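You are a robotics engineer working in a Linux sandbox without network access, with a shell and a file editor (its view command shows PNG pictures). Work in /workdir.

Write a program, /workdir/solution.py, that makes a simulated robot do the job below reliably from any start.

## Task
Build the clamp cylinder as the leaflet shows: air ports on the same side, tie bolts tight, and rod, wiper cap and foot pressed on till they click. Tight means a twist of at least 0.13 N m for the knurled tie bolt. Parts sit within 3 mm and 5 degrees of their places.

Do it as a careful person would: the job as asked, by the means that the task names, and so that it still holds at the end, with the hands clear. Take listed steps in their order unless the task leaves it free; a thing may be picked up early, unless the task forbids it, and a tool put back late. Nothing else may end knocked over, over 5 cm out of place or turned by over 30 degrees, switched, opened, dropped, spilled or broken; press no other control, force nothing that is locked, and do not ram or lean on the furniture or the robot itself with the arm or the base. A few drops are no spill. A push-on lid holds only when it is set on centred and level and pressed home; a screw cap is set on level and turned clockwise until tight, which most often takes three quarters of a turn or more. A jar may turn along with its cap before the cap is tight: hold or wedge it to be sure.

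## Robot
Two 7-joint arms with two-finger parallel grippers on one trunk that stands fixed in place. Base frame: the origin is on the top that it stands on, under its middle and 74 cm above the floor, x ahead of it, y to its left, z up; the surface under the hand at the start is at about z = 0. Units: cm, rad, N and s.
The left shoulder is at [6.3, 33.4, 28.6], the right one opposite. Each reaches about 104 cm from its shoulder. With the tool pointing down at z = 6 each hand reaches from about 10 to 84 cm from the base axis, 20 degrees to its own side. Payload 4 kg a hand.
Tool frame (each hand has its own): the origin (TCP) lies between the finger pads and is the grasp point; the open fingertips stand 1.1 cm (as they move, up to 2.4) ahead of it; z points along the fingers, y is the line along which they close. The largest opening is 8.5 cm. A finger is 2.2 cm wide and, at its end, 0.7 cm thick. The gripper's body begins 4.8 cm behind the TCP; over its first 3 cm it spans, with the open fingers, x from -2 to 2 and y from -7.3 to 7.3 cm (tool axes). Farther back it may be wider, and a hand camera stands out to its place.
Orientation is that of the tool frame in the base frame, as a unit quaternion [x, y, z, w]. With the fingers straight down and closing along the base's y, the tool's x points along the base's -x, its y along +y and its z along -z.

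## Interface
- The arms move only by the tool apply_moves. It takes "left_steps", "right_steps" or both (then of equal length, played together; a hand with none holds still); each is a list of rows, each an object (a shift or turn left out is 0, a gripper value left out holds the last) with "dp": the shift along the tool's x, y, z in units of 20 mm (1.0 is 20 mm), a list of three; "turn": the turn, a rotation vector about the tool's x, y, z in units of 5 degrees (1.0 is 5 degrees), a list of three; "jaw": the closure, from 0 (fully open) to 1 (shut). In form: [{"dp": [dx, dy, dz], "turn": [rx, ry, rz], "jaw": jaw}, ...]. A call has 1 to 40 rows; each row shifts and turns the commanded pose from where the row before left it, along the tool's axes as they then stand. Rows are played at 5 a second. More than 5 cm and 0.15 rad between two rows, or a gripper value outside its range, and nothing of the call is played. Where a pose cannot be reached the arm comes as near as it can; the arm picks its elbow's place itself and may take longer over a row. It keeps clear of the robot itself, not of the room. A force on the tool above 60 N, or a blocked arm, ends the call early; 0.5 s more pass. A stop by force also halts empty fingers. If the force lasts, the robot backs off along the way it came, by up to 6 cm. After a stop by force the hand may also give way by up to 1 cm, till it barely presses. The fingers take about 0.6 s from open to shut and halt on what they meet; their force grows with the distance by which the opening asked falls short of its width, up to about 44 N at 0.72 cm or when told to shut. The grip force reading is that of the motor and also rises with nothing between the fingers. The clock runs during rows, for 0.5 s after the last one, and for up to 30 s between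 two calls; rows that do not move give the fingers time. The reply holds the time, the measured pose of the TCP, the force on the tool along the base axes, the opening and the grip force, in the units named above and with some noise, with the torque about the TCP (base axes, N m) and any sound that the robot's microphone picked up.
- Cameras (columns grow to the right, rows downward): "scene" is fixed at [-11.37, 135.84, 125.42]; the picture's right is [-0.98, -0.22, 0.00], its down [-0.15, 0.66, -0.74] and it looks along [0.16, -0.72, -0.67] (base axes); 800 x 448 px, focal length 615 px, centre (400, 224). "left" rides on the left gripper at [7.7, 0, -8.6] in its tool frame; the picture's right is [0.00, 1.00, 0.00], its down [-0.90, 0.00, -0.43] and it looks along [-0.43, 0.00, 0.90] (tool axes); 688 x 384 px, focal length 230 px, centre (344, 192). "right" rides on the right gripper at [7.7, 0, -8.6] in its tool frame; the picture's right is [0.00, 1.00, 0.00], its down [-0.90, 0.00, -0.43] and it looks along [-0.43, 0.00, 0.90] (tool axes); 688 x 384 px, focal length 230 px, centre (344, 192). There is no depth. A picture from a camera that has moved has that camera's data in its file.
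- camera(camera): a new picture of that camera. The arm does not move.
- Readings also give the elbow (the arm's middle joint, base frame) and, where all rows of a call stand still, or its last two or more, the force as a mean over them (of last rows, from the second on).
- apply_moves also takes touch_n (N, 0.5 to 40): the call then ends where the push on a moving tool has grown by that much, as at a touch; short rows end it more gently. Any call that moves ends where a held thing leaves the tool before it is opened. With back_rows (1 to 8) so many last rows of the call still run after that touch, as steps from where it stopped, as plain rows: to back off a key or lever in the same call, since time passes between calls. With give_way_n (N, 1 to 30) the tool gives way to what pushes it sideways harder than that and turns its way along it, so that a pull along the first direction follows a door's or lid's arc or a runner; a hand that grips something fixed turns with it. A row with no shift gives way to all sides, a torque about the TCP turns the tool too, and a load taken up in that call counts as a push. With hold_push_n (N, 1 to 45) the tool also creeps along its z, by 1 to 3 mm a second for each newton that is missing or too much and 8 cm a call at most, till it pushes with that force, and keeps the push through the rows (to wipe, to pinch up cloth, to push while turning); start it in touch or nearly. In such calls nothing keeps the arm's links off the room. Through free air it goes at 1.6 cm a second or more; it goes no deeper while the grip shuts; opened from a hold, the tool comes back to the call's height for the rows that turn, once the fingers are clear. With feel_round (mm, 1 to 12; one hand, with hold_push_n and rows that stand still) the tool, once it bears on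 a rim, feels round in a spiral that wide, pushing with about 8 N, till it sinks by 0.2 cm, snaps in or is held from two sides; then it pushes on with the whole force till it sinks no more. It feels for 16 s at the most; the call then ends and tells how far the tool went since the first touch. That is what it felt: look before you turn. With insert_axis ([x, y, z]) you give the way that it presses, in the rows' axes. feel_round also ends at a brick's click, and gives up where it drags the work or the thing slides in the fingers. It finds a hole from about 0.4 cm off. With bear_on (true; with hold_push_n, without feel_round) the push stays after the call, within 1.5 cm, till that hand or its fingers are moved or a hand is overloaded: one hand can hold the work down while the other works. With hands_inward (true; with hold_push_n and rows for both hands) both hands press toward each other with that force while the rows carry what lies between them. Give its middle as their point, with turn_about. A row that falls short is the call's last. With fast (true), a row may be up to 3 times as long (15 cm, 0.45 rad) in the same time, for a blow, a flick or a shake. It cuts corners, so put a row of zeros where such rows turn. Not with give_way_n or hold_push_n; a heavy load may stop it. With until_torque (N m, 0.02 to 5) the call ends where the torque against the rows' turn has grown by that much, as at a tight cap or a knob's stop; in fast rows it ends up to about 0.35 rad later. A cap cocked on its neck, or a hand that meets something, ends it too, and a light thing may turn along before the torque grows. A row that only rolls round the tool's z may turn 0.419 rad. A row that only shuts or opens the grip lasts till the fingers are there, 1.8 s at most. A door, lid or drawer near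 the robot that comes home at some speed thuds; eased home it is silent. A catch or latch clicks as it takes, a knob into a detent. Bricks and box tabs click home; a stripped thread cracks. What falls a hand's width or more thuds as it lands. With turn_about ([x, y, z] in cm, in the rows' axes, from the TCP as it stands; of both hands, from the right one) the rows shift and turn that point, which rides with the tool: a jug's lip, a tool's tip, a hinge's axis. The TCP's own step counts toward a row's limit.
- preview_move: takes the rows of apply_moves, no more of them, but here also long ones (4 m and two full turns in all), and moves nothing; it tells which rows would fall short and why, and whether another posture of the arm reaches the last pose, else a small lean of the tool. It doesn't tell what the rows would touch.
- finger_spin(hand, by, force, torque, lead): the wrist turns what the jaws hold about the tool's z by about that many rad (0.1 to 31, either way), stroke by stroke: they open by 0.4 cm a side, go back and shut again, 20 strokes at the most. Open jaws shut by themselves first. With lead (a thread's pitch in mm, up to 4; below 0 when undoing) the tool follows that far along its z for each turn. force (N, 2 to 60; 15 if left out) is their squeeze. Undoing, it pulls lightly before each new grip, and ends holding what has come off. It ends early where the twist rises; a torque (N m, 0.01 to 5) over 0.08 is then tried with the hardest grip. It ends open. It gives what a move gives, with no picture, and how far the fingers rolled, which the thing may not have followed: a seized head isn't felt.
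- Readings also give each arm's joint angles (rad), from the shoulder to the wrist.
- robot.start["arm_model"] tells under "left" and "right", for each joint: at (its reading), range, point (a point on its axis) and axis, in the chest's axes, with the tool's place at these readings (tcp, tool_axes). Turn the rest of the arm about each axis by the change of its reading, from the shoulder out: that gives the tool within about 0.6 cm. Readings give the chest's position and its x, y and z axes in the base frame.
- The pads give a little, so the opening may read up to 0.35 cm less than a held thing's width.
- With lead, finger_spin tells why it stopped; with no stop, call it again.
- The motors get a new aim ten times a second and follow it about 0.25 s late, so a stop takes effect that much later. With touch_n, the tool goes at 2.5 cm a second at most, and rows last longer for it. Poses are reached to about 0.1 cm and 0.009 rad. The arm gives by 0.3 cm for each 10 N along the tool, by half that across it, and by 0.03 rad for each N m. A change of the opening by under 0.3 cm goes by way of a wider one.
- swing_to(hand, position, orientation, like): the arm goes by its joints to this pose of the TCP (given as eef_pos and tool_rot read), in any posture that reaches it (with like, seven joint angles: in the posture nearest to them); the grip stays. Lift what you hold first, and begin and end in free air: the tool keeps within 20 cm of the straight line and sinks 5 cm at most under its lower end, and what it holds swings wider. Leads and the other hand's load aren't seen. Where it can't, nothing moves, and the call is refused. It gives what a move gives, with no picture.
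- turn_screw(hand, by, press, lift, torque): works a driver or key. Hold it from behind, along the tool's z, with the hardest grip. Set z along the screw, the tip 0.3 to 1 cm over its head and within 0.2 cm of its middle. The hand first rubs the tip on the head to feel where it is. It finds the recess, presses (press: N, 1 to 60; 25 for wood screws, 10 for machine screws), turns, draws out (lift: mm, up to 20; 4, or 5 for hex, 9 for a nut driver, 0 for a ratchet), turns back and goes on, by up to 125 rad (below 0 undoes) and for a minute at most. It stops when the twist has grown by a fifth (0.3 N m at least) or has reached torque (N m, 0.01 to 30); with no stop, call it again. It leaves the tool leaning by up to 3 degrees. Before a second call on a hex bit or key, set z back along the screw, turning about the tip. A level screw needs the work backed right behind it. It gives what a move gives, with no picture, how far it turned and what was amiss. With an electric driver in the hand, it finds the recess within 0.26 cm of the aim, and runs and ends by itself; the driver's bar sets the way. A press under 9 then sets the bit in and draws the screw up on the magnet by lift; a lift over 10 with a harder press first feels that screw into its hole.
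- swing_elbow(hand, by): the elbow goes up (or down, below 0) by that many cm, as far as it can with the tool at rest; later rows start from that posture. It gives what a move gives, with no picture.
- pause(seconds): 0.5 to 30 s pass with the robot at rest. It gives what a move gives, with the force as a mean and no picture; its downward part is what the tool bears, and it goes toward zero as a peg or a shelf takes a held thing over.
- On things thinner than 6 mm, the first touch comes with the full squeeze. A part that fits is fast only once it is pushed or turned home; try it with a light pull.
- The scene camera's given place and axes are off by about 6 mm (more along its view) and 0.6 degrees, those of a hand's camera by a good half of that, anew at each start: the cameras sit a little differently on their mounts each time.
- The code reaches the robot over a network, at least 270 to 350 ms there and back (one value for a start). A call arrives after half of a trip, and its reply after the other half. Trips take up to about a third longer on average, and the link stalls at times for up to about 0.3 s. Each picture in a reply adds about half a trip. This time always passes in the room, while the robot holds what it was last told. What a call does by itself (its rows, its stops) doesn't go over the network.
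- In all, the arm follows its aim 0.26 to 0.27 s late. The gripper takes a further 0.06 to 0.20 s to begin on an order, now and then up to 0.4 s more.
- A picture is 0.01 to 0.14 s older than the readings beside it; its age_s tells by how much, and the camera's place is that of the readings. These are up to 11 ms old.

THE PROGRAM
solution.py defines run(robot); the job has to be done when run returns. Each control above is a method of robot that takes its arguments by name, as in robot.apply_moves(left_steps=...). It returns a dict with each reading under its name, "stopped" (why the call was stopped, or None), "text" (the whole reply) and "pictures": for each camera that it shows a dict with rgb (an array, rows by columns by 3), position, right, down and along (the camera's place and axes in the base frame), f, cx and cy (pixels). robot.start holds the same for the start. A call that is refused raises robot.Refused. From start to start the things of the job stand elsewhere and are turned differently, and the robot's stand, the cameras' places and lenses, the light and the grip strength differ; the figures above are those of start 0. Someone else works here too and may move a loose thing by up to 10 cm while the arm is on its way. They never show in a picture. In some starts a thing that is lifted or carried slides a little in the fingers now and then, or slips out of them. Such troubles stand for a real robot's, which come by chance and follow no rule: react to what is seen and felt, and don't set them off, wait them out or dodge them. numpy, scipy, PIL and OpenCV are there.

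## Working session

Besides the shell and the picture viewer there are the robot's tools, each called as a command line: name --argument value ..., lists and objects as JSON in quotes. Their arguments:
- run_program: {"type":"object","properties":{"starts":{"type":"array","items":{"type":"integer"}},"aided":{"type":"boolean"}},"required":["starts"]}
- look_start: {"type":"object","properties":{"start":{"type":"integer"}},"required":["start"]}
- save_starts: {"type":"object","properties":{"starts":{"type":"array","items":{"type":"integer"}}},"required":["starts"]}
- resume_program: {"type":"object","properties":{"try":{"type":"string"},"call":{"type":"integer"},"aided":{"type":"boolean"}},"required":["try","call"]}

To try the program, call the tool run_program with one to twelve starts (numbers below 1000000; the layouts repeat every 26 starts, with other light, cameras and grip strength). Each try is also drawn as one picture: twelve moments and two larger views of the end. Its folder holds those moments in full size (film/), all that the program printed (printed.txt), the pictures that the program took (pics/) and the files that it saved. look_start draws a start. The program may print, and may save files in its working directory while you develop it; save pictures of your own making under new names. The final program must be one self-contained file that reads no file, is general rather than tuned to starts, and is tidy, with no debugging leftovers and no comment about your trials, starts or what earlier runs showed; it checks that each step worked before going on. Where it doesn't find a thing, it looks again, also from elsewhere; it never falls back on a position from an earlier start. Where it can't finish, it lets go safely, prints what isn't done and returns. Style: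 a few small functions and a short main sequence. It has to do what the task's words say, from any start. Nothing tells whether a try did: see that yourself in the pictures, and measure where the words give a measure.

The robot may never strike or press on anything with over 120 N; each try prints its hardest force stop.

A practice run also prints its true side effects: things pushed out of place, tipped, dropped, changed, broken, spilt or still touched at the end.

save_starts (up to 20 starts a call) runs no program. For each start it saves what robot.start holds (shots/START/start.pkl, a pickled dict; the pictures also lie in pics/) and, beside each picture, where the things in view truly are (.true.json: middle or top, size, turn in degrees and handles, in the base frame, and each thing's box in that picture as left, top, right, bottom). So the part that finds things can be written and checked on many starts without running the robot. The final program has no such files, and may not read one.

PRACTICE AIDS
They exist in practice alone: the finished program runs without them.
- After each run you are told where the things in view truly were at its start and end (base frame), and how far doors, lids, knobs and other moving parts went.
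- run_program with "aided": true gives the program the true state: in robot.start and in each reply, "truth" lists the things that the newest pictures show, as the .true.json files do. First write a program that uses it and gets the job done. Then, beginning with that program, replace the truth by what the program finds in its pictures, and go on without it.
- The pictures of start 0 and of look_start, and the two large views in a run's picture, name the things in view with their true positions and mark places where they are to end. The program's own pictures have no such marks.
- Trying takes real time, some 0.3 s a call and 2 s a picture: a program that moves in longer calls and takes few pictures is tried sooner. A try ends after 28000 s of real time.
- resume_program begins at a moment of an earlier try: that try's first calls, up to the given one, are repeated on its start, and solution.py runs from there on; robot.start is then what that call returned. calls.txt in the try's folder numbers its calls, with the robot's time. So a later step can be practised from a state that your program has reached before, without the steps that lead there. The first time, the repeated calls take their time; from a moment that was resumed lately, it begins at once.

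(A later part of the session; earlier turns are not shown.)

View /workdir/tmp/sc0.png

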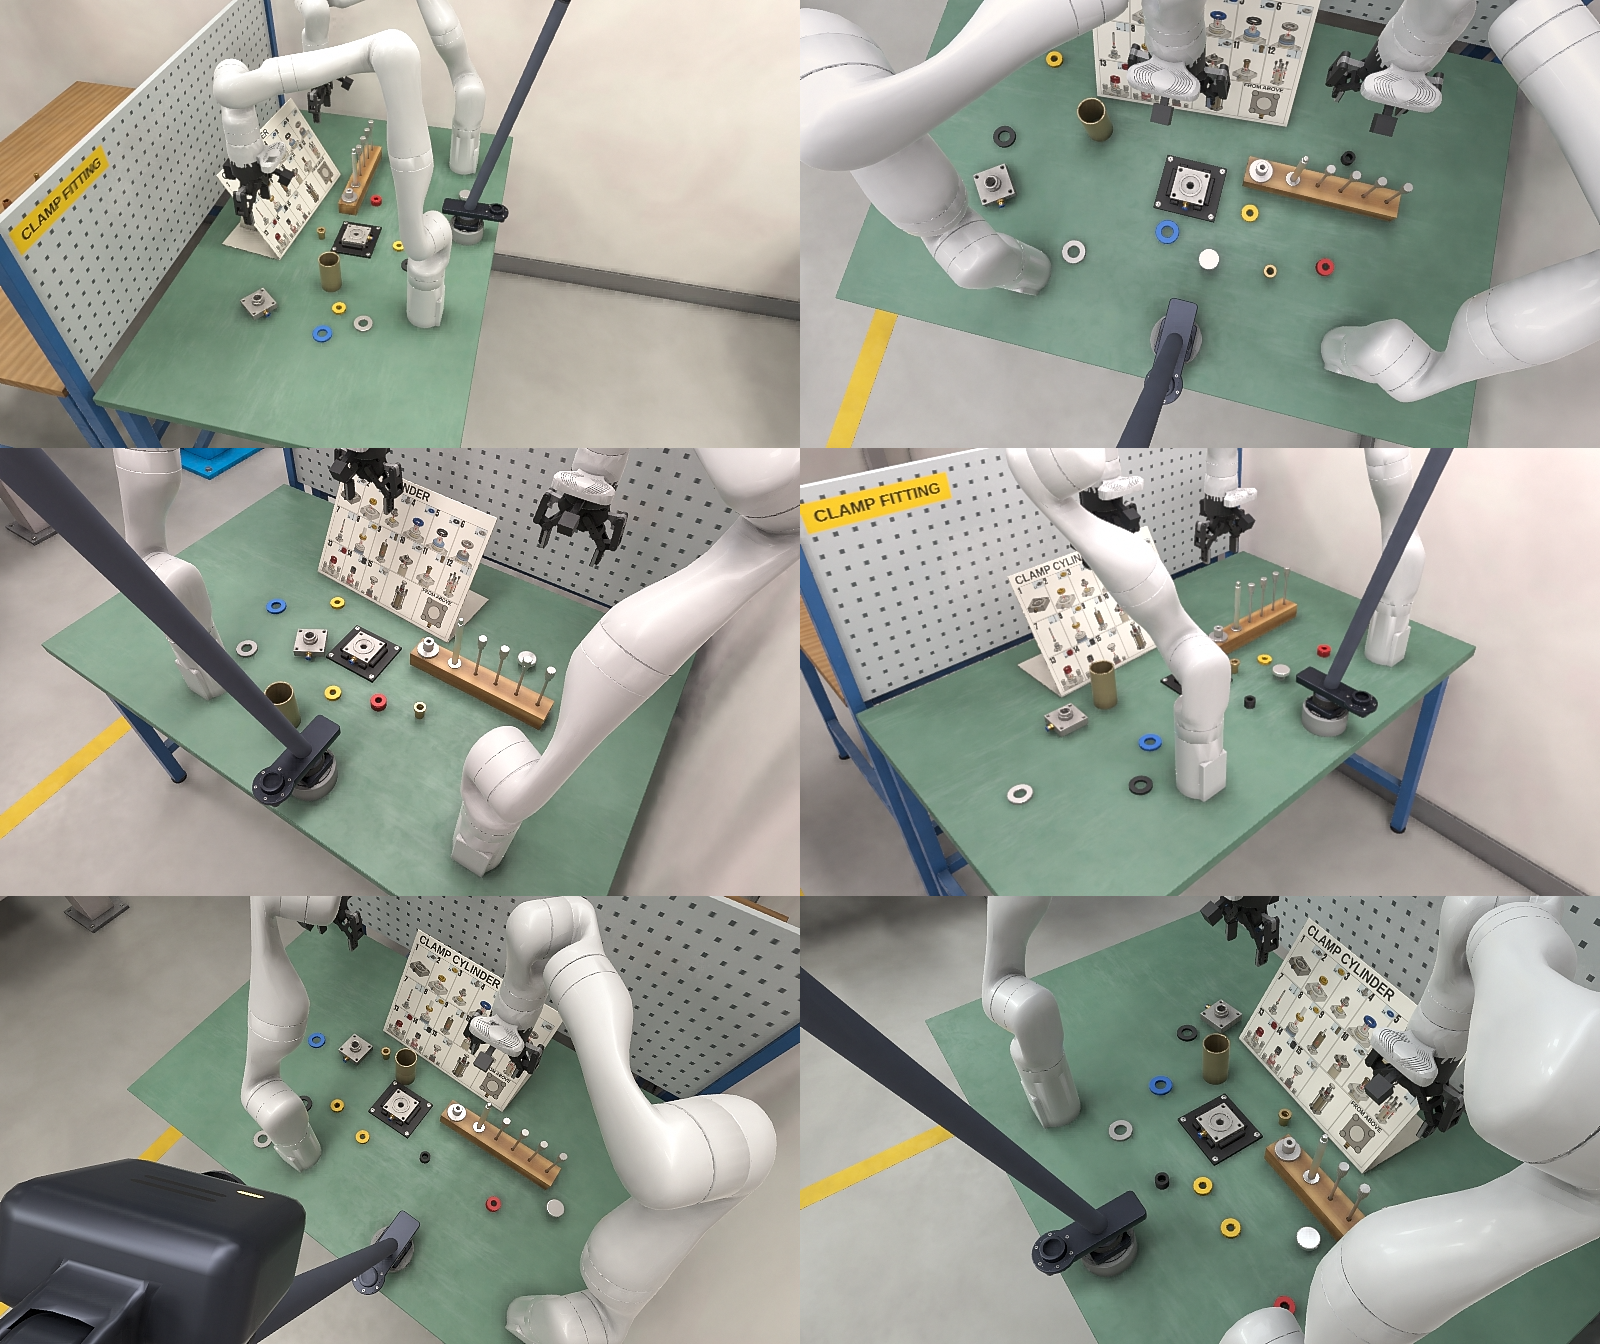

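View /workdir/tmp/sc6.png

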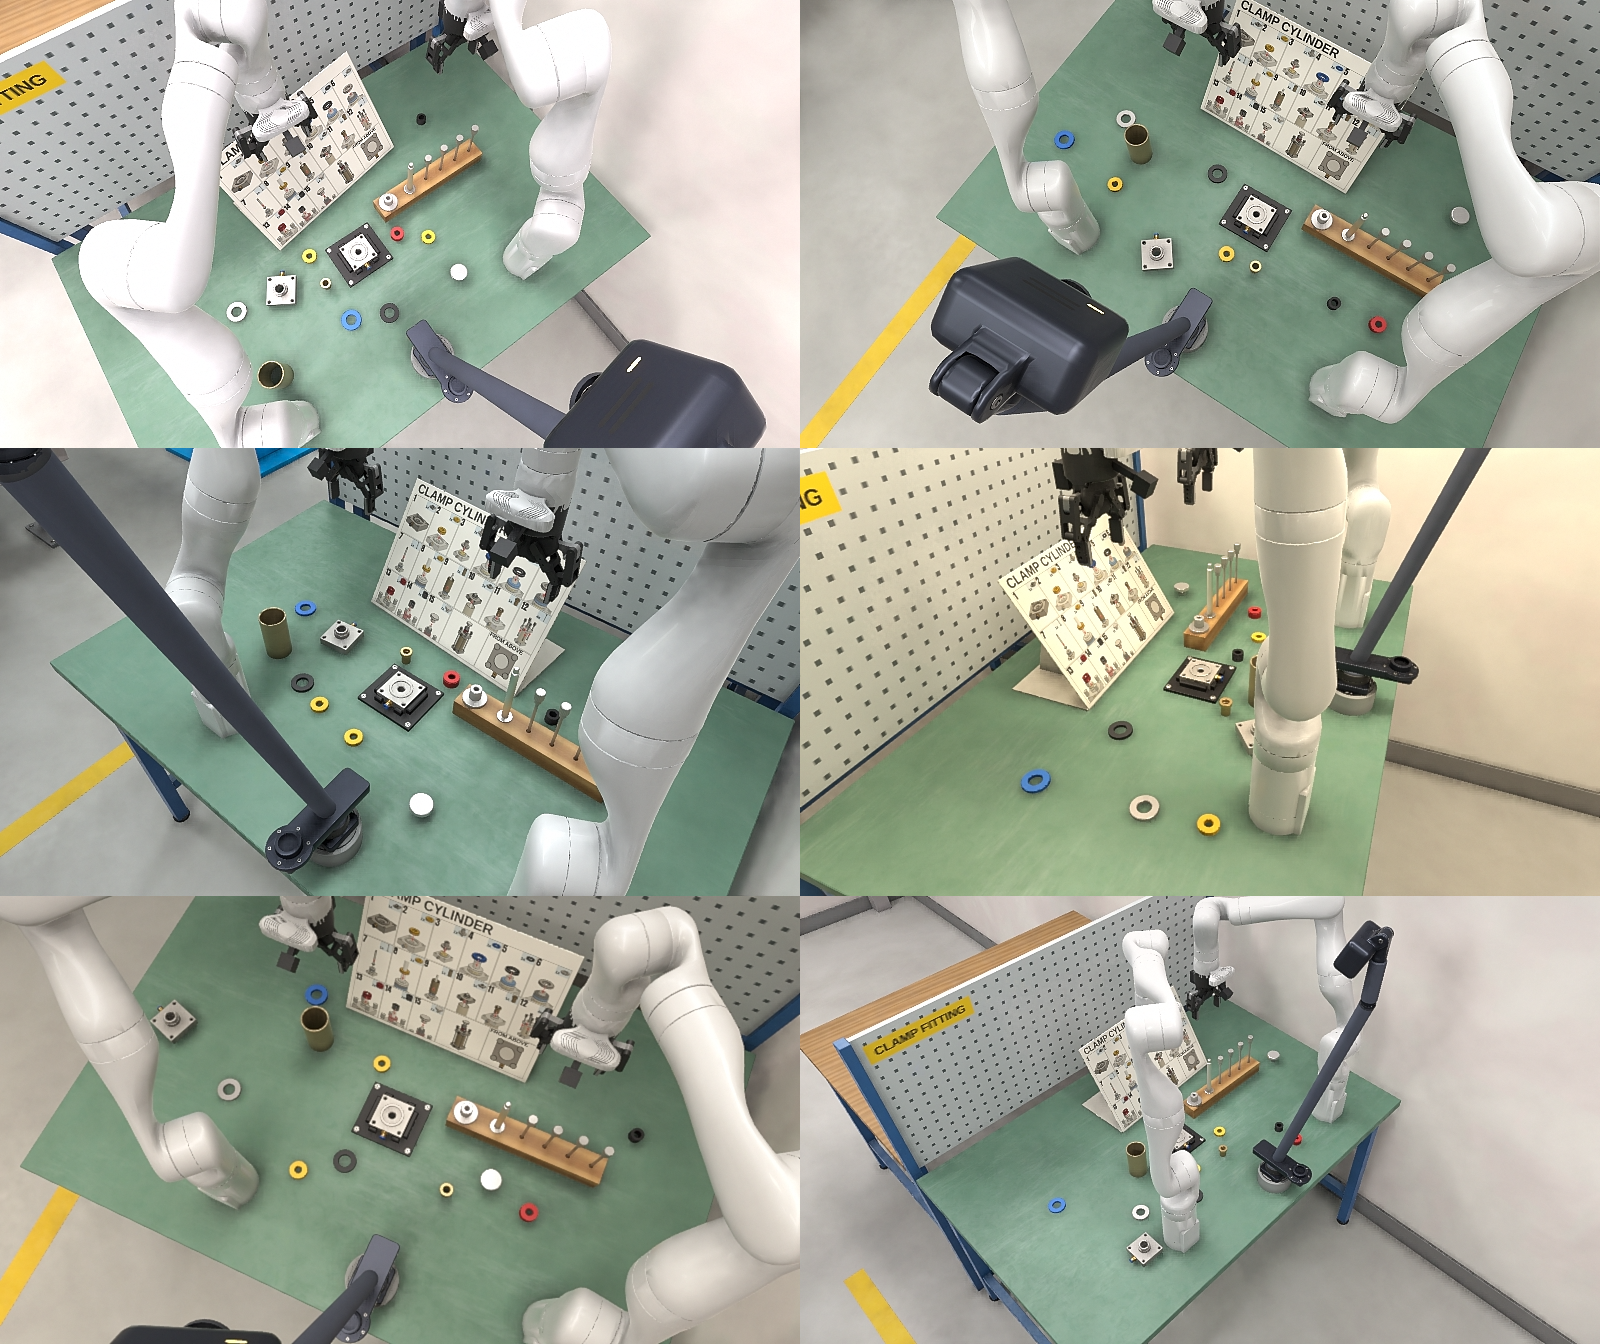

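```bash
cd /workdir; grep -o '{"name": "leaflet[^}]*}' shots/*/pics/000_scene.true.json; grep -o '{"name": "[^"]*"' -h shots/*/pics/*.true.json | sort | uniq -c; grep -o '{"name": "[a-z ]*boot[^}]*}' shots/1/pics/000_scene.true.json; python3 -c "
import json
t=json.load(open('shots/2/pics/000_left.true.json'))
print([k for k in t])
for th in t['things']: print(th)"
```

```text
shots/2/pics/000_scene.true.json:{"name": "leaflet", "centre": [55.5, 15.8, 13.3], "size": [42.0, 19.3, 26.5], "yaw": -94.0, "tilt": 0, "foot_top_z": [0.0, 26.5], "box": [318, 15, 498, 195]}
     75 {"name": "black guide ring"
     78 {"name": "blue piston seal"
     78 {"name": "bronze bush"
     78 {"name": "clamp foot"
     78 {"name": "cylinder barrel"
     72 {"name": "dust boot"
     78 {"name": "front end cap"
    249 {"name": "knurled tie bolt"
      3 {"name": "leaflet"
     72 {"name": "piston plate"
     78 {"name": "piston rod"
     78 {"name": "piston"
     78 {"name": "red wiper cap"
    153 {"name": "yellow buffer"
{"name": "dust boot", "centre": [45.4, -26.1, 1.0], "size": [2.7, 2.7, 2.0], "yaw": -176.0, "tilt": 0, "foot_top_z": [0.0, 2.0], "box": [540, 151, 556, 166]}
['time_s', 'things']
{'name': 'yellow buffer', 'centre': [40.6, 25.3, 0.5], 'size': [3.6, 3.6, 1.0], 'yaw': -111.0, 'tilt': 0, 'foot_top_z': [0.0, 1.0], 'box': [391, 103, 414, 127]}
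{'name': 'yellow buffer', 'centre': [17.7, 8.7, 0.5], 'size': [3.6, 3.6, 1.0], 'yaw': -27.0, 'tilt': 0, 'foot_top_z': [0.0, 1.0]}
{'name': 'piston', 'centre': [37.0, -3.5, 4.8], 'size': [4.9, 4.9, 4.8], 'yaw': -90.0, 'tilt': 0, 'foot_top_z': [2.4, 7.2], 'box': [188, 71, 227, 109]}
{'name': 'blue piston seal', 'centre': [31.1, 37.4, 0.4], 'size': [5.0, 5.0, 0.8], 'yaw': -159.0, 'tilt': 0, 'foot_top_z': [0.0, 0.8], 'box': [474, 27, 511, 67]}
{'name': 'piston plate', 'centre': [16.7, 33.4, 0.4], 'size': [4.9, 4.9, 0.8], 'yaw': -29.0, 'tilt': 0, 'foot_top_z': [0.0, 0.8]}
{'name': 'cylinder barrel', 'centre': [7.0, 12.4, 5.0], 'size': [5.6, 5.6, 10.0], 'yaw': -179.0, 'tilt': 0, 'foot_top_z': [0.0, 10.0]}
{'name': 'front end cap', 'centre': [25.5, 21.3, 2.0], 'size': [7.0, 8.2, 3.9], 'yaw': -58.0, 'tilt': 0, 'foot_top_z': [0.0, 3.9], 'box': [357, 0, 426, 44]}
{'name': 'bronze bush', 'centre': [23.5, -9.8, 1.6], 'size': [2.6, 2.6, 3.2], 'yaw': -169.0, 'tilt': 0, 'foot_top_z': [0.0, 3.2]}
{'name': 'piston rod', 'centre': [37.0, -10.3, 10.2], 'size': [3.0, 3.0, 15.3], 'yaw': -90.0, 'tilt': 0, 'foot_top_z': [2.6, 17.9], 'box': [46, 79, 173, 103]}
{'name': 'red wiper cap', 'centre': [20.9, -1.1, 1.0], 'size': [3.4, 3.4, 1.9], 'yaw': 51.0, 'tilt': 0, 'foot_top_z': [0.0, 1.9]}
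{'name': 'clamp foot', 'centre': [48.8, -22.7, 1.4], 'size': [4.2, 4.2, 2.7], 'yaw': 63.0, 'tilt': 0, 'foot_top_z': [0.0, 2.7], 'box': [105, 152, 137, 177]}
{'name': 'knurled tie bolt', 'centre': [37.0, -15.5, 7.7], 'size': [1.8, 1.8, 15.4], 'yaw': -90.0, 'tilt': 0, 'foot_top_z': [0.0, 15.4], 'box': [17, 84, 60, 104]}
{'name': 'knurled tie bolt', 'centre': [37.0, -20.3, 7.7], 'size': [1.8, 1.8, 15.4], 'yaw': -90.0, 'tilt': 0, 'foot_top_z': [0.0, 15.4], 'box': [0, 85, 20, 102]}
{'name': 'knurled tie bolt', 'centre': [37.0, -25.1, 7.7], 'size': [1.8, 1.8, 15.4], 'yaw': -90.0, 'tilt': 0, 'foot_top_z': [0.0, 15.4]}
{'name': 'knurled tie bolt', 'centre': [37.0, -29.9, 7.7], 'size': [1.8, 1.8, 15.4], 'yaw': -90.0, 'tilt': 0, 'foot_top_z': [0.0, 15.4]}
{'name': 'leaflet', 'centre': [55.5, 15.8, 13.3], 'size': [42.0, 19.3, 26.5], 'yaw': -94.0, 'tilt': 0, 'foot_top_z': [0.0, 26.5], 'box': [144, 137, 537, 370]}
```

look_start --start 2

```text
time: 0.0
left_eef_pos: [43.16, 15.84, 31.49]
left_tool_rot: [0.0, 1.0, 0.0, 0.0]
left_force: [0.6, 0.6, -0.5]
left_moment: [0.02, 0.0, 0.01]
left_finger_gap: 8.51
left_gripper_force: 0.0
left_joint angles: [-0.089, 0.323, -0.712, 1.529, 0.213, 1.368, 2.501]
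left_elbow: [18.98, 34.81, 68.44]
right_eef_pos: [48.9, -23.72, 32.76]
right_tool_rot: [0.001, 1.0, 0.0, 0.001]
right_force: [-0.1, -0.2, -0.3]
right_moment: [-0.02, -0.01, -0.02]
right_finger_gap: 8.51
right_gripper_force: 0.1
right_joint angles: [-0.48, 0.552, -1.187, 1.395, 0.508, 1.525, 2.468]
right_elbow: [24.26, -43.66, 64.98]
chest position: [-0.01, 0.01, 28.57]
chest axes: [[1.0, -0.0002, 0.0], [0.0002, 1.0, 0.0], [0.0, 0.0, 1.0]]
pictures: runs/003_start2/pics/000_scene.png, runs/003_start2/pics/000_right.png, runs/003_start2/pics/000_left.png
```

```bash
cd /workdir; mkdir -p dev; cat > dev/lib0.py <<'EOF'
import numpy as np, cv2, pickle
from scipy.spatial.transform import Rotation as Rot
CAM=np.array([7.7,0,-8.6]); ALONG=np.array([-0.431,0,0.902])
def down(yaw):
    return Rot.from_euler('z',yaw,degrees=True)*Rot.from_quat([0,1,0,0])
class Bot:
    def __init__(s,robot):
        s.r=robot; s.last=robot.start; s.log=[]
    def pose(s,h):
        return np.array(s.last[h+'_eef_pos'],float), Rot.from_quat(s.last[h+'_tool_rot'])
    def rows(s,p0,R0,p1,R1,step=4.5,ang=0.14,jaw=None):
        rv=(R0.inv()*R1).as_rotvec()
        n=max(1,int(np.ceil(max(np.linalg.norm(p1-p0)/step,np.linalg.norm(rv)/ang))))
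        out=[];R=R0
        for i in range(n):
            row={'dp':list(map(float,R.inv().apply((p1-p0)/n)/2)),'turn':list(map(float,np.degrees(rv/n)/5))}
            if jaw is not None: row['jaw']=jaw
            out.append(row); R=R*Rot.from_rotvec(rv/n)
        return out
    def go(s,h,p,R=None,jaw=None,step=4.5,**kw):
        p0,R0=s.pose(h); R=R0 if R is None else R
        rows=s.rows(p0,R0,np.array(p,float),R,step=step,jaw=jaw)
        for i in range(0,len(rows),40):
            s.last=s.r.apply_moves(**{h+'_steps':rows[i:i+40]},**kw)
        q,Q=s.pose(h)
        print('go',h,np.round(p,2),'->',q,'err',np.round(q-p,2),np.round(np.degrees((Q*R.inv()).as_rotvec()),2),s.last['stopped'],'t',s.last['time'],list(s.last.get('pictures',{})))
        return s.last
    def pic(s,h,name=None):
        r=s.r.camera(camera=h)
        p=r['pictures'][h]
        s.log.append((name,{k:v for k,v in r.items()}))
        if name: cv2.imwrite(name+'.png',p['rgb'][:,:,::-1])
        return p
EOF
cat dev/lib0.py > solution.py; cat >> solution.py <<'EOF'
def run(robot):
    b=Bot(robot)
    c=np.array([55.5,15.8,13.3]); Y=Rot.from_euler('z',-4,degrees=True)
    # card leans back: bottom edge near x=46, top edge near x=65
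    up=Y.apply([0.52,0,0.85]); n=Y.apply([-0.85,0,0.52]); side=Y.apply([0,1,0])
    p0,R0=b.pose('left')
    b.go('left',[36,16,33])
    # camera looks along -n ; tool pitched
    pitch=np.degrees(np.arctan2(0.85,0.52))-25.5
    R=Y*Rot.from_euler('y',-pitch,degrees=True)*down(0)
    print(R.apply(ALONG),-n)
    def view(u,v,d,name):
        cam=c+side*u+up*v+n*d
        b.go('left',cam-R.apply(CAM),R)
        b.pic('left',name)
    view(0,2,26,'all')
    print(b.last['text'])
    for v in (7,0,-6):
        for u in (12,0,-12):
            view(u,v,17,f'v{u}_{v}')
    pickle.dump(b.log,open('log.pkl','wb'))
    print(b.log[-1][1]['text'],b.log[-1][1].keys())
EOF
```

```text
(no output)
```

run_program --starts '[2]' --aided true

```text
start 2: the program ran to its end; ended at 26 s after 21 calls; force stops 0; side effects: none; picture: runs/004_start2/film.png
truly, at the start (base frame, cm): yellow buffer middle [40.6, 25.3, 0.5], turned -111.0 degrees; yellow buffer middle [17.7, 8.7, 0.5], turned -27.0 degrees; piston middle [37.0, -3.5, 4.8], turned -90.0 degrees; blue piston seal middle [31.1, 37.4, 0.4], turned -159.0 degrees; piston plate middle [16.7, 33.4, 0.4], turned -29.0 degrees; cylinder barrel middle [7.0, 12.4, 5.0], turned -179.0 degrees; front end cap middle [25.5, 21.3, 2.0], turned -58.0 degrees; bronze bush middle [23.5, -9.8, 1.6], turned -169.0 degrees; piston rod middle [37.0, -10.3, 10.2], turned -90.0 degrees; red wiper cap middle [20.9, -1.1, 1.0], turned 51.0 degrees; clamp foot middle [48.8, -22.7, 1.4], turned 63.0 degrees; knurled tie bolt middle [37.0, -15.5, 7.7], turned -90.0 degrees; knurled tie bolt middle [37.0, -20.3, 7.7], turned -90.0 degrees; knurled tie bolt middle [37.0, -25.1, 7.7], turned -90.0 degrees; knurled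 tie bolt middle [37.0, -29.9, 7.7], turned -90.0 degrees; leaflet middle [55.5, 15.8, 13.3], turned -94.0 degrees
truly, at the end (base frame, cm): yellow buffer middle [40.6, 25.3, 0.5], turned -111.0 degrees; yellow buffer middle [17.7, 8.7, 0.5], turned -27.0 degrees; piston middle [37.0, -3.5, 4.8], turned -90.0 degrees; blue piston seal middle [31.1, 37.4, 0.4], turned -159.0 degrees; black guide ring middle [22.6, 55.9, 0.4], turned 42.0 degrees; piston plate middle [16.7, 33.4, 0.4], turned -29.0 degrees; cylinder barrel middle [7.0, 12.4, 5.0], turned -179.0 degrees; front end cap middle [25.5, 21.3, 2.0], turned -58.0 degrees; bronze bush middle [23.5, -9.8, 1.6], turned -169.0 degrees; piston rod middle [37.0, -10.3, 10.2], turned -90.0 degrees; red wiper cap middle [20.9, -1.1, 1.0], turned 51.0 degrees; clamp foot middle [48.8, -22.7, 1.4], turned 63.0 degrees; knurled tie bolt middle [37.0, -15.5, 7.7], turned -90.0 degrees; knurled tie bolt middle [37.0, -20.3, 7.7], turned -90.0 degrees; knurled tie bolt middle [37.0, -25.1, 7.7], turned -90.0 degrees; knurled tie bolt middle [37.0, -29.9, 7.7], turned -90.0 degrees
go left [36 16 33] -> [35.78 15.86 33.05] err [-0.22 -0.14  0.05] [ 0.   -0.23  0.  ] None t 1.1 []
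[ 0.85104619 -0.05951095 -0.52109868] [ 0.84792944 -0.059293   -0.52      ]
go left [45.61 16.49 25.51] -> [45.76 16.75 25.29] err [ 0.15  0.26 -0.22] [0.21 0.26 0.11] None t 3.1 []
time: 3.1
left_eef_pos: [45.76, 16.75, 25.29]
left_tool_rot: [0.033, 0.959, -0.008, 0.282]
left_force: [-0.2, 0.6, -0.1]
left_moment: [0.04, 0.04, -0.01]
left_finger_gap: 8.51
left_gripper_force: 0.2
left_joint angles: [-0.033, 0.103, -0.658, 2.149, 0.747, 0.524, 2.019]
left_elbow: [10.06, 33.79, 70.22]
right_eef_pos: [48.9, -23.72, 32.76]
right_tool_rot: [0.001, 1.0, 0.0, 0.001]
right_force: [0.6, -0.1, 0.4]
right_moment: [0.01, -0.02, 0.05]
right_finger_gap: 8.51
right_gripper_force: 0.1
right_joint angles: [-0.48, 0.55, -1.187, 1.395, 0.508, 1.525, 2.468]
right_elbow: [24.68, -43.69, 64.83]
left joints allow a turn about the tool's z of: [1.047, -5.236]
chest position: [-0.01, 0.01, 28.57]
chest axes: [[1.0, 0.0, 0.0], [0.0, 1.0, 0.0], [0.0, 0.0, 1.0]]
go left [56.67 27.75 25.08] -> [56.9  27.58 25.04] err [ 0.23 -0.17 -0.04] [-0.28 -0.08  0.09] None t 5.3 []
go left [55.83 15.78 25.08] -> [55.43 15.76 25.11] err [-0.4  -0.02  0.03] [ 0.22  0.12 -0.36] None t 7.3 []
go left [55.    3.81 25.08] -> [54.98  4.07 25.33] err [-0.02  0.26  0.25] [0.06 0.27 0.19] None t 9.3 []
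go left [53.04 28.   19.13] -> [53.45 27.63 18.94] err [ 0.41 -0.37 -0.19] [-0.18 -0.34  0.12] None t 12.6 []
go left [52.2  16.03 19.13] -> [51.89 16.08 19.27] err [-0.31  0.05  0.14] [-0.02  0.02  0.05] None t 15.3 []
go left [51.36  4.06 19.13] -> [51.06  4.25 18.74] err [-0.3   0.19 -0.39] [0.2  0.01 0.11] None t 17.2 []
go left [49.93 28.22 14.03] -> [50.49 28.08 14.06] err [ 0.56 -0.14  0.03] [-0.04 -0.23 -0.32] None t 21.1 []
go left [49.09 16.25 14.03] -> [49.17 16.25 14.31] err [0.08 0.   0.28] [-0.07  0.49  0.27] None t 23.1 []
go left [48.25  4.28 14.03] -> [48.27  4.64 13.88] err [ 0.02  0.36 -0.15] [ 0.   -0.23 -0.06] None t 25.2 []
taken dict_keys(['stopped', 'text', 'taken', 'truth', 'pictures'])
```

```bash
cd /workdir; ls runs/004_start2 runs/004_start2/*; cat runs/004_start2/calls.txt | head -30; python3 -c "
import cv2,numpy as np
d='runs/004_start2/'
im=cv2.imread(d+'all.png')[::-1,::-1]
cv2.imwrite('tmp/a.png',cv2.resize(im,None,fx=2.5,fy=2.5,interpolation=cv2.INTER_CUBIC))
"
```

```text
runs/004_start2/all.png
runs/004_start2/calls.txt
runs/004_start2/film.png
runs/004_start2/log.pkl
runs/004_start2/printed.txt
runs/004_start2/solution.py
runs/004_start2/v-12_-6.png
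runs/004_start2/v-12_0.png
runs/004_start2/v-12_7.png
runs/004_start2/v0_-6.png
runs/004_start2/v0_0.png
runs/004_start2/v0_7.png
runs/004_start2/v12_-6.png
runs/004_start2/v12_0.png
runs/004_start2/v12_7.png

runs/004_start2:
all.png
calls.txt
film
film.png
log.pkl
pics
printed.txt
solution.py
v-12_-6.png
v-12_0.png
v-12_7.png
v0_-6.png
v0_0.png
v0_7.png
v12_-6.png
v12_0.png
v12_7.png

runs/004_start2/film:
00_0s.png
01_0s.png
02_5s.png
03_5s.png
04_5s.png
05_13s.png
06_13s.png
07_21s.png
08_21s.png
09_21s.png
10_26s.png
11_26s.png

runs/004_start2/pics:
000_left.json
000_left.png
000_right.json
000_right.png
000_scene.json
000_scene.png
003_left.json
003_left.png
006_left.json
006_left.png
008_left.json
008_left.png
010_left.json
010_left.png
013_left.json
013_left.png
015_left.json
015_left.png
017_left.json
017_left.png
020_left.json
020_left.png
022_left.json
022_left.png
024_left.json
024_left.png
1 1.1 s apply_moves
2 3.1 s apply_moves
3 3.4 s camera
4 5.3 s apply_moves
5 5.6 s camera
6 7.3 s apply_moves
7 7.6 s camera
8 9.3 s apply_moves
9 9.6 s camera
10 12.6 s apply_moves
11 12.9 s camera
12 15.3 s apply_moves
13 15.6 s camera
14 17.2 s apply_moves
15 17.5 s camera
16 21.1 s apply_moves
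17 21.4 s camera
18 23.1 s apply_moves
19 23.4 s camera
20 25.2 s apply_moves
21 25.5 s camera
```

View /workdir/tmp/a.png

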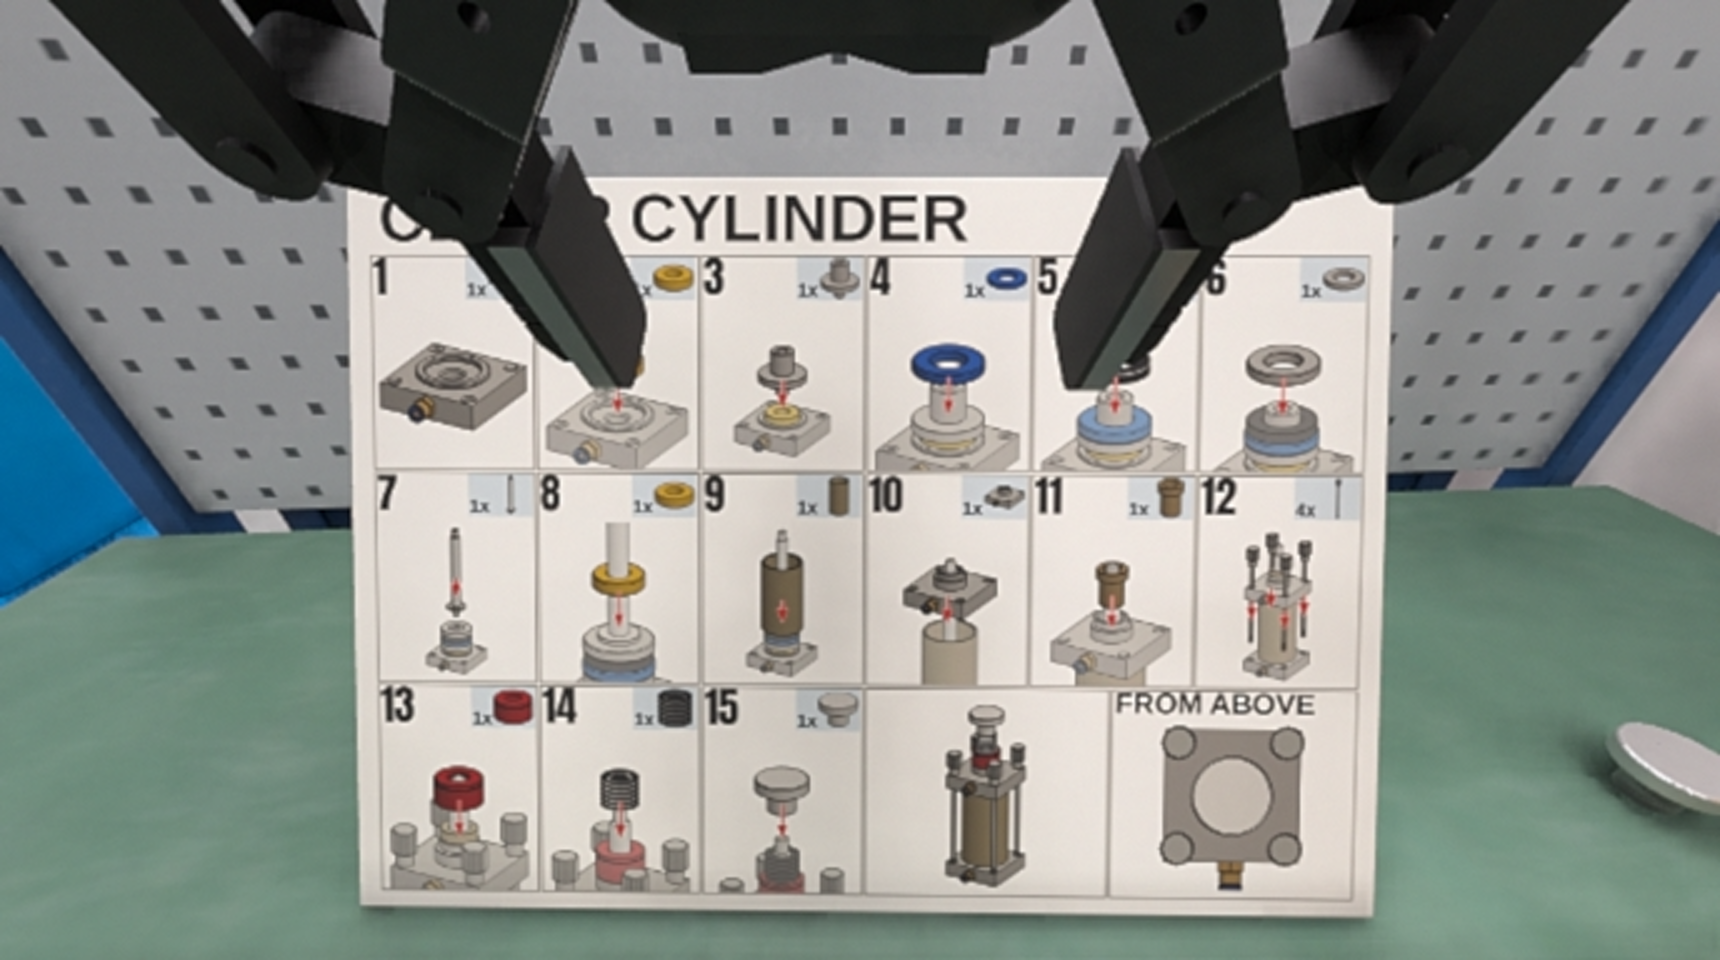

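```bash
cd /workdir; python3 -c "
import cv2,numpy as np
d='runs/004_start2/'
for k,v in enumerate((7,0,-6)):
    ims=[cv2.imread(d+f'v{u}_{v}.png')[::-1,::-1][130:384,170:520] for u in (12,0,-12)]
    cv2.imwrite(f'tmp/a{k}.png',cv2.resize(np.hstack(ims),None,fx=1.9,fy=1.9,interpolation=cv2.INTER_CUBIC))
cv2.imwrite('tmp/a.png',np.vstack([cv2.imread(f'tmp/a{k}.png') for k in range(3)]))
"
```

```text
(no output)
```

View /workdir/tmp/a.png

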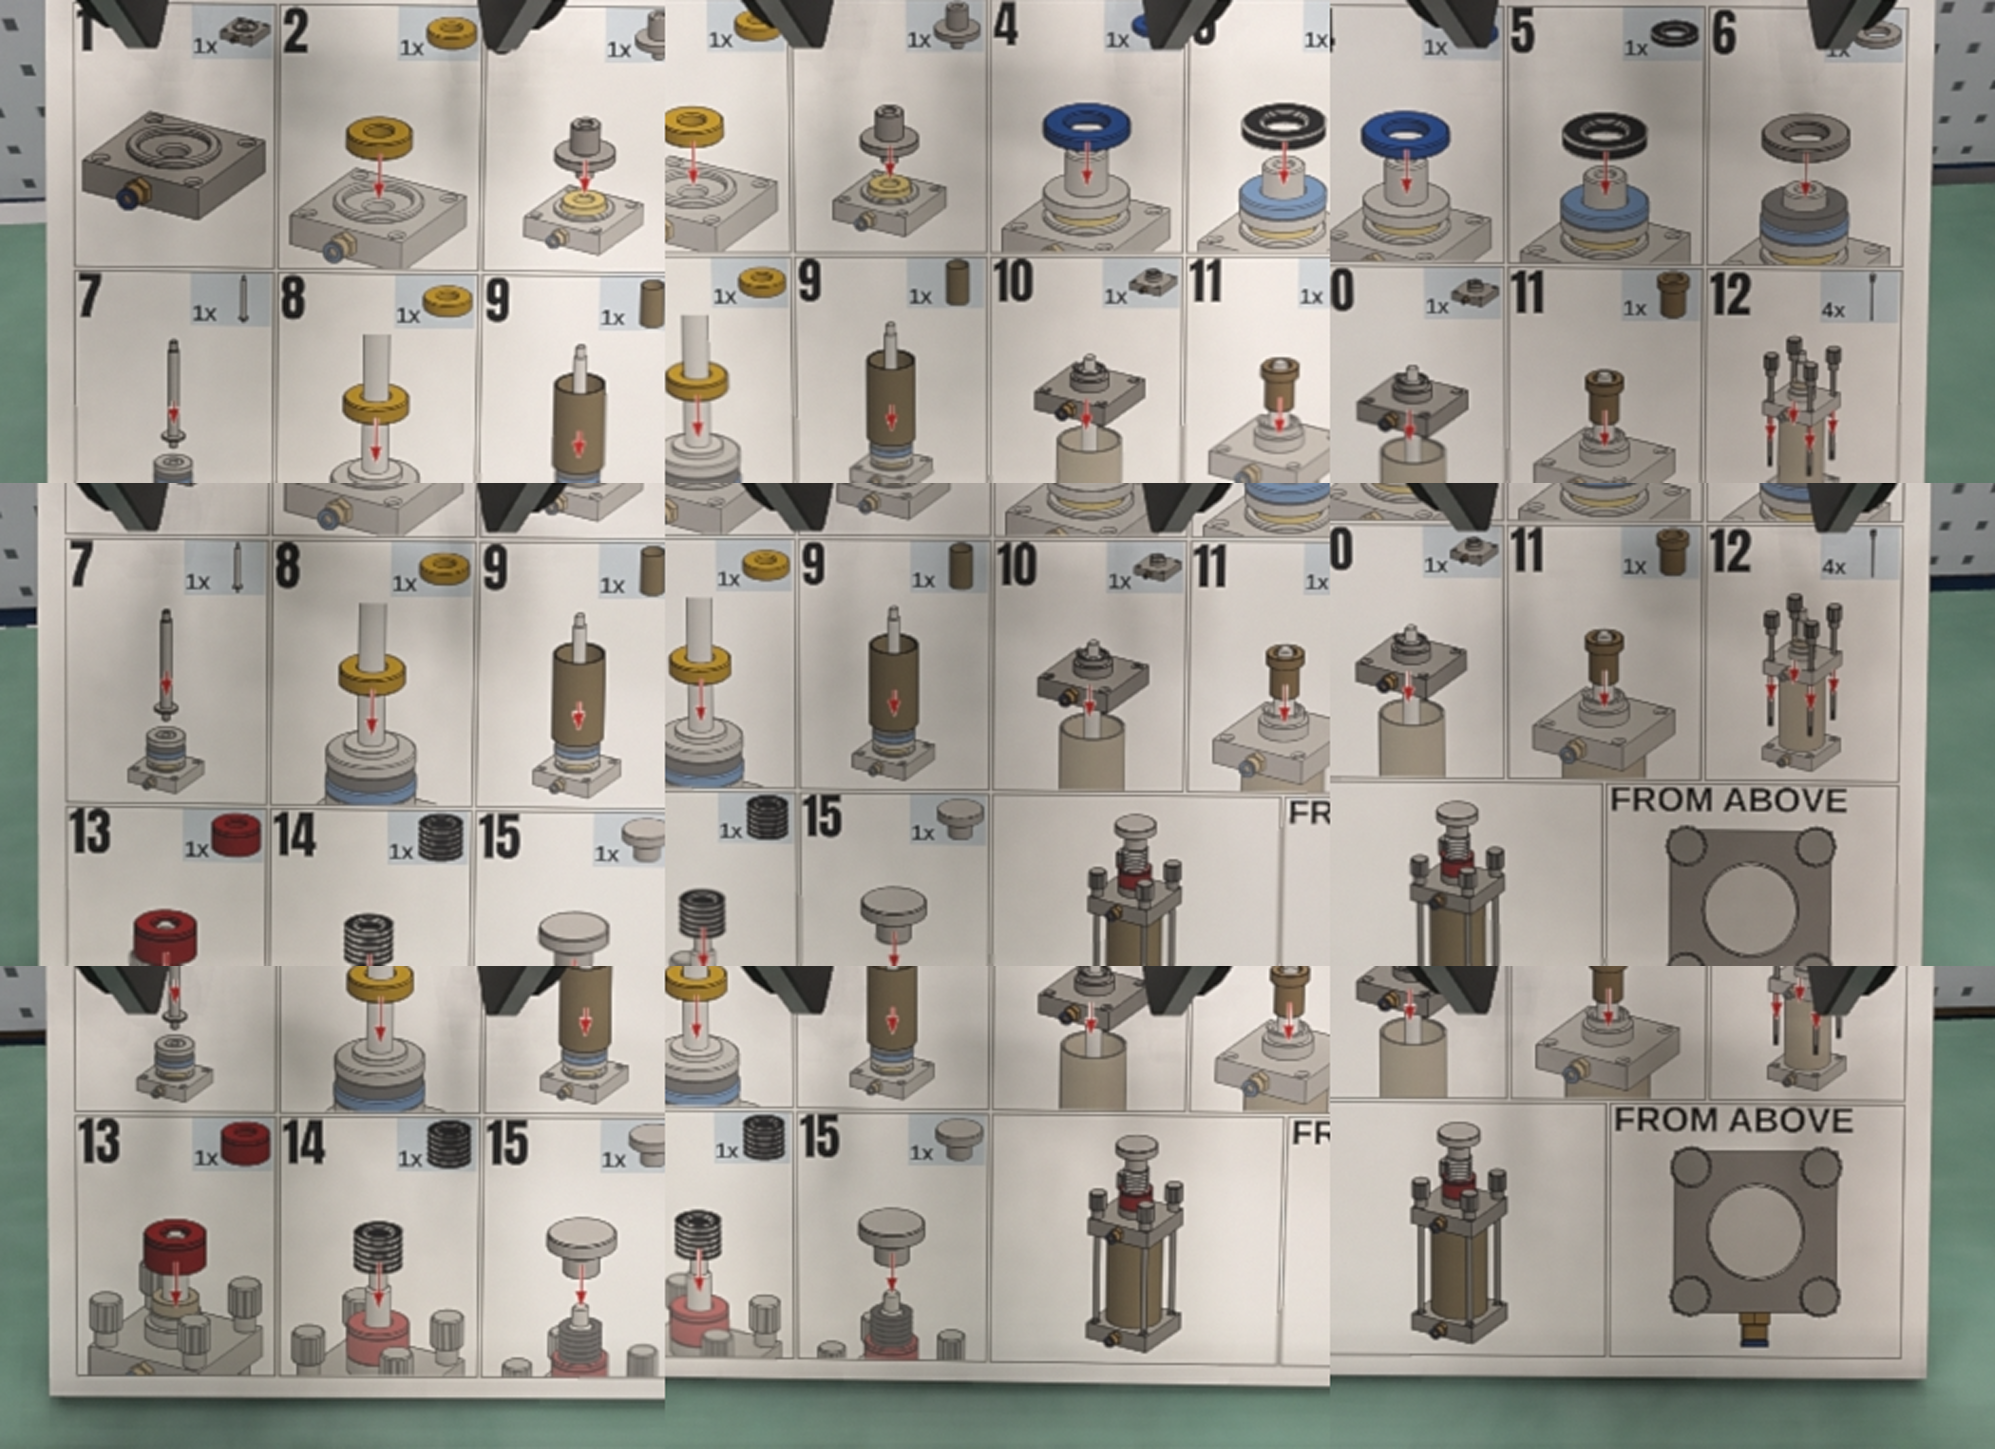

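```bash
cd /workdir
cat dev/lib0.py > solution.py; cat >> solution.py <<'EOF'
def run(robot):
    b=Bot(robot)
    h='left'
    def still(n,**kw):
        b.last=robot.apply_moves(left_steps=[{}]*n,**kw); print('  still',n,b.last['left_eef_pos'],b.last['left_tool_rot'],b.last['left_force'],b.last['time'])
    b.go(h,[30,20,25],down(0))
    for i in range(4): still(1)
    b.last=robot.pause(seconds=1); print('  pause',b.last['left_eef_pos'])
    for d in (0.1,0.1,0.05,-0.05,-0.2,0.5,-0.5,1,-1):
        b.last=robot.apply_moves(left_steps=[{'dp':[0,d/2,0]}]); print(' step',d,b.last['left_eef_pos'],b.last['time'])
    still(2)
    b.go(h,[30,9,16],down(0)); still(2); b.pic(h,'fix16')
    for i in range(3): b.go(h,[30,9,16],down(0))
    b.go(h,[32,9,8],down(0)); still(2); b.pic(h,'fix8')
    b.go(h,[32,9,8],down(90)); still(2); b.pic(h,'fix8b')
    b.go(h,[32,9,8],down(-90)); still(2); b.pic(h,'fix8c')
    b.go(h,[32,9,18],down(0))
    print(b.last['text'])
    for name,p in dict(cap=(48.5,40.8,8),buf=(28.1,36.6,5),seal=(29.8,45.4,5),barrel=(32.8,28.5,13)).items():
        b.go(h,[p[0]+1,p[1],18],down(0)); b.go(h,[p[0]+1,p[1],p[2]],down(0)); still(2); b.pic(h,name);b.go(h,[p[0]+1,p[1],18],down(0))
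    h='right'
    b.go(h,[37,-3.5,24],down(0)); b.pic(h,'rack')
    b.go(h,[31,-3.5,24],down(0));
    R=Rot.from_euler('y',-35,degrees=True)*down(0)
    b.go(h,[31,-8,12],R); b.pic(h,'rack2')
    b.go(h,[31,-20,12],R); b.pic(h,'rack3')
    b.go(h,[29,-7.7,12],down(0)); b.go(h,[29,-7.7,6],down(0)); b.pic(h,'red')
    pickle.dump(b.log,open('log.pkl','wb'))
EOF
```

```text
(no output)
```

run_program --starts '[0]' --aided true

```text
start 0: the program ran to its end; ended at 90 s after 62 calls; force stops 0; side effects: none; picture: runs/005_start0/film.png
truly, at the start (base frame, cm): yellow buffer middle [28.1, 36.6, 0.5], turned -99.0 degrees; yellow buffer middle [18.2, 10.2, 0.5], turned 116.0 degrees; piston middle [37.0, -3.5, 4.8], turned -90.0 degrees; blue piston seal middle [29.8, 45.4, 0.4], turned 100.0 degrees; black guide ring middle [13.5, 16.8, 0.4], turned 90.0 degrees; piston plate middle [20.6, 39.9, 0.4], turned 115.0 degrees; cylinder barrel middle [32.8, 28.5, 5.0], turned 105.0 degrees; front end cap middle [48.5, 40.8, 2.0], turned -128.0 degrees; bronze bush middle [41.4, 11.3, 1.6], turned 48.0 degrees; piston rod middle [37.0, -10.3, 10.2], turned -90.0 degrees; red wiper cap middle [29.7, -7.7, 1.0], turned -17.0 degrees; clamp foot middle [2.5, -15.5, 1.4], turned -13.0 degrees; knurled tie bolt middle [37.0, -15.5, 7.7], turned -90.0 degrees; knurled tie bolt middle [37.0, -20.3, 7.7], turned -90.0 degrees; knurled tie bolt middle [37.0, -25.1, 7.7], turned -90.0 degrees; knurled tie bolt middle [37.0, -29.9, 7.7], turned -90.0 degrees
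truly, at the end (base frame, cm): yellow buffer middle [28.1, 36.6, 0.5], turned -99.0 degrees; yellow buffer middle [18.2, 10.2, 0.5], turned 116.0 degrees; piston middle [37.0, -3.5, 4.8], turned -90.0 degrees; blue piston seal middle [29.8, 45.4, 0.4], turned 100.0 degrees; black guide ring middle [13.5, 16.8, 0.4], turned 90.0 degrees; piston plate middle [20.6, 39.9, 0.4], turned 115.0 degrees; cylinder barrel middle [32.9, 28.5, 5.0], turned 105.0 degrees; front end cap middle [48.9, 47.1, 2.0], turned -128.0 degrees; bronze bush middle [41.4, 11.3, 1.6], turned 48.0 degrees; dust boot middle [25.0, -21.7, 1.0], turned 146.0 degrees; piston rod middle [37.0, -10.3, 10.2], turned -90.0 degrees; red wiper cap middle [29.7, -7.7, 1.0], turned -17.0 degrees; clamp foot middle [2.5, -15.5, 1.4], turned -13.0 degrees; knurled tie bolt middle [37.0, -15.5, 7.7], turned -90.0 degrees; knurled tie bolt middle [37.0, -20.3, 7.7], turned -90.0 degrees; knurled tie bolt middle [37.0, -29.9, 7.7], turned -90.0 degrees
_force: 0.1
right_joint angles: [0.3, 0.401, -0.389, 1.377, 0.152, 1.393, 2.454]
right_elbow: [21.74, -28.82, 67.33]
left joints allow a turn about the tool's z of: [6.283, -0.524]
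chest position: [-0.01, 0.01, 28.57]
chest axes: [[1.0, 0.0, 0.0], [0.0, 1.0, 0.0], [0.0, 0.0, 1.0]]
go left [49.5 40.8 18. ] -> [49.42 40.94 17.92] err [-0.08  0.14 -0.08] [-0.23  0.11 -0.23] None t 47.4 []
go left [49.5 40.8  8. ] -> [49.6  40.8   8.05] err [0.1  0.   0.05] [0.34 0.34 0.34] None t 48.9 []
  still 2 [49.58, 40.79, 8.11] [-0.003, 1.0, 0.003, -0.003] [0.3, -1.2, 0.4] 50.1
go left [49.5 40.8 18. ] -> [49.5  40.85 17.95] err [ 0.    0.05 -0.05] [-0.11 -0.34 -0.11] None t 52.1 []
go left [29.1 36.6 18. ] -> [29.04 36.41 17.89] err [-0.06 -0.19 -0.11] [ 0.   -0.23 -0.11] None t 54.0 []
go left [29.1 36.6  5. ] -> [28.96 36.76  5.06] err [-0.14  0.16  0.06] [0.   0.34 0.11] None t 58.3 []
  still 2 [28.95, 36.74, 5.08] [-0.001, 1.0, -0.001, -0.002] [0.1, -0.3, 0.5] 59.5
go left [29.1 36.6 18. ] -> [29.23 36.54 18.  ] err [ 0.13 -0.06  0.  ] [-0.11  0.11  0.11] None t 61.7 []
go left [30.8 45.4 18. ] -> [30.78 45.4  18.04] err [-0.02  0.    0.04] [ 0.34 -0.11  0.  ] None t 63.1 []
go left [30.8 45.4  5. ] -> [30.79 45.38  4.84] err [-0.01 -0.02 -0.16] [-0.23  0.11  0.  ] None t 64.8 []
  still 2 [30.81, 45.36, 4.85] [0.0, 1.0, -0.002, 0.0] [-0.5, -0.2, 0.3] 66.0
go left [30.8 45.4 18. ] -> [30.8  45.52 18.1 ] err [0.   0.12 0.1 ] [ 0.   -0.11  0.  ] None t 68.0 []
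go left [33.8 28.5 18. ] -> [33.92 28.4  18.  ] err [ 0.12 -0.1   0.  ] [0.23 0.   0.  ] None t 70.0 []
go left [33.8 28.5 13. ] -> [33.62 28.51 12.94] err [-0.18  0.01 -0.06] [0.11 0.23 0.  ] None t 71.2 []
  still 2 [33.63, 28.51, 12.98] [0.0, 1.0, 0.0, -0.001] [-0.2, -0.7, 0.6] 72.5
go left [33.8 28.5 18. ] -> [33.9  28.49 18.04] err [ 0.1  -0.01  0.04] [ 0.   -0.11  0.  ] None t 74.2 []
go right [37.  -3.5 24. ] -> [36.92 -3.55 23.93] err [-0.08 -0.05 -0.07] [ 0.   -0.11  0.  ] None t 75.8 []
go right [31.  -3.5 24. ] -> [31.   -3.54 24.14] err [ 0.   -0.04  0.14] [ 0.11 -0.23  0.  ] None t 77.8 []
go right [31 -8 12] -> [31.03 -7.93 12.03] err [0.03 0.07 0.03] [0.11 0.31 0.03] None t 80.5 []
go right [ 31 -20  12] -> [ 31.11 -12.94  12.06] err [0.11 7.06 0.06] [-0.29  0.34  0.15] None t 86.2 []
go right [29.  -7.7 12. ] -> [29.04 -7.57 12.  ] err [0.04 0.13 0.  ] [ 0.11  0.11 -0.11] None t 88.6 []
go right [29.  -7.7  6. ] -> [29.01 -7.75  5.94] err [ 0.01 -0.05 -0.06] [-0.11  0.   -0.23] None t 89.8 []
```

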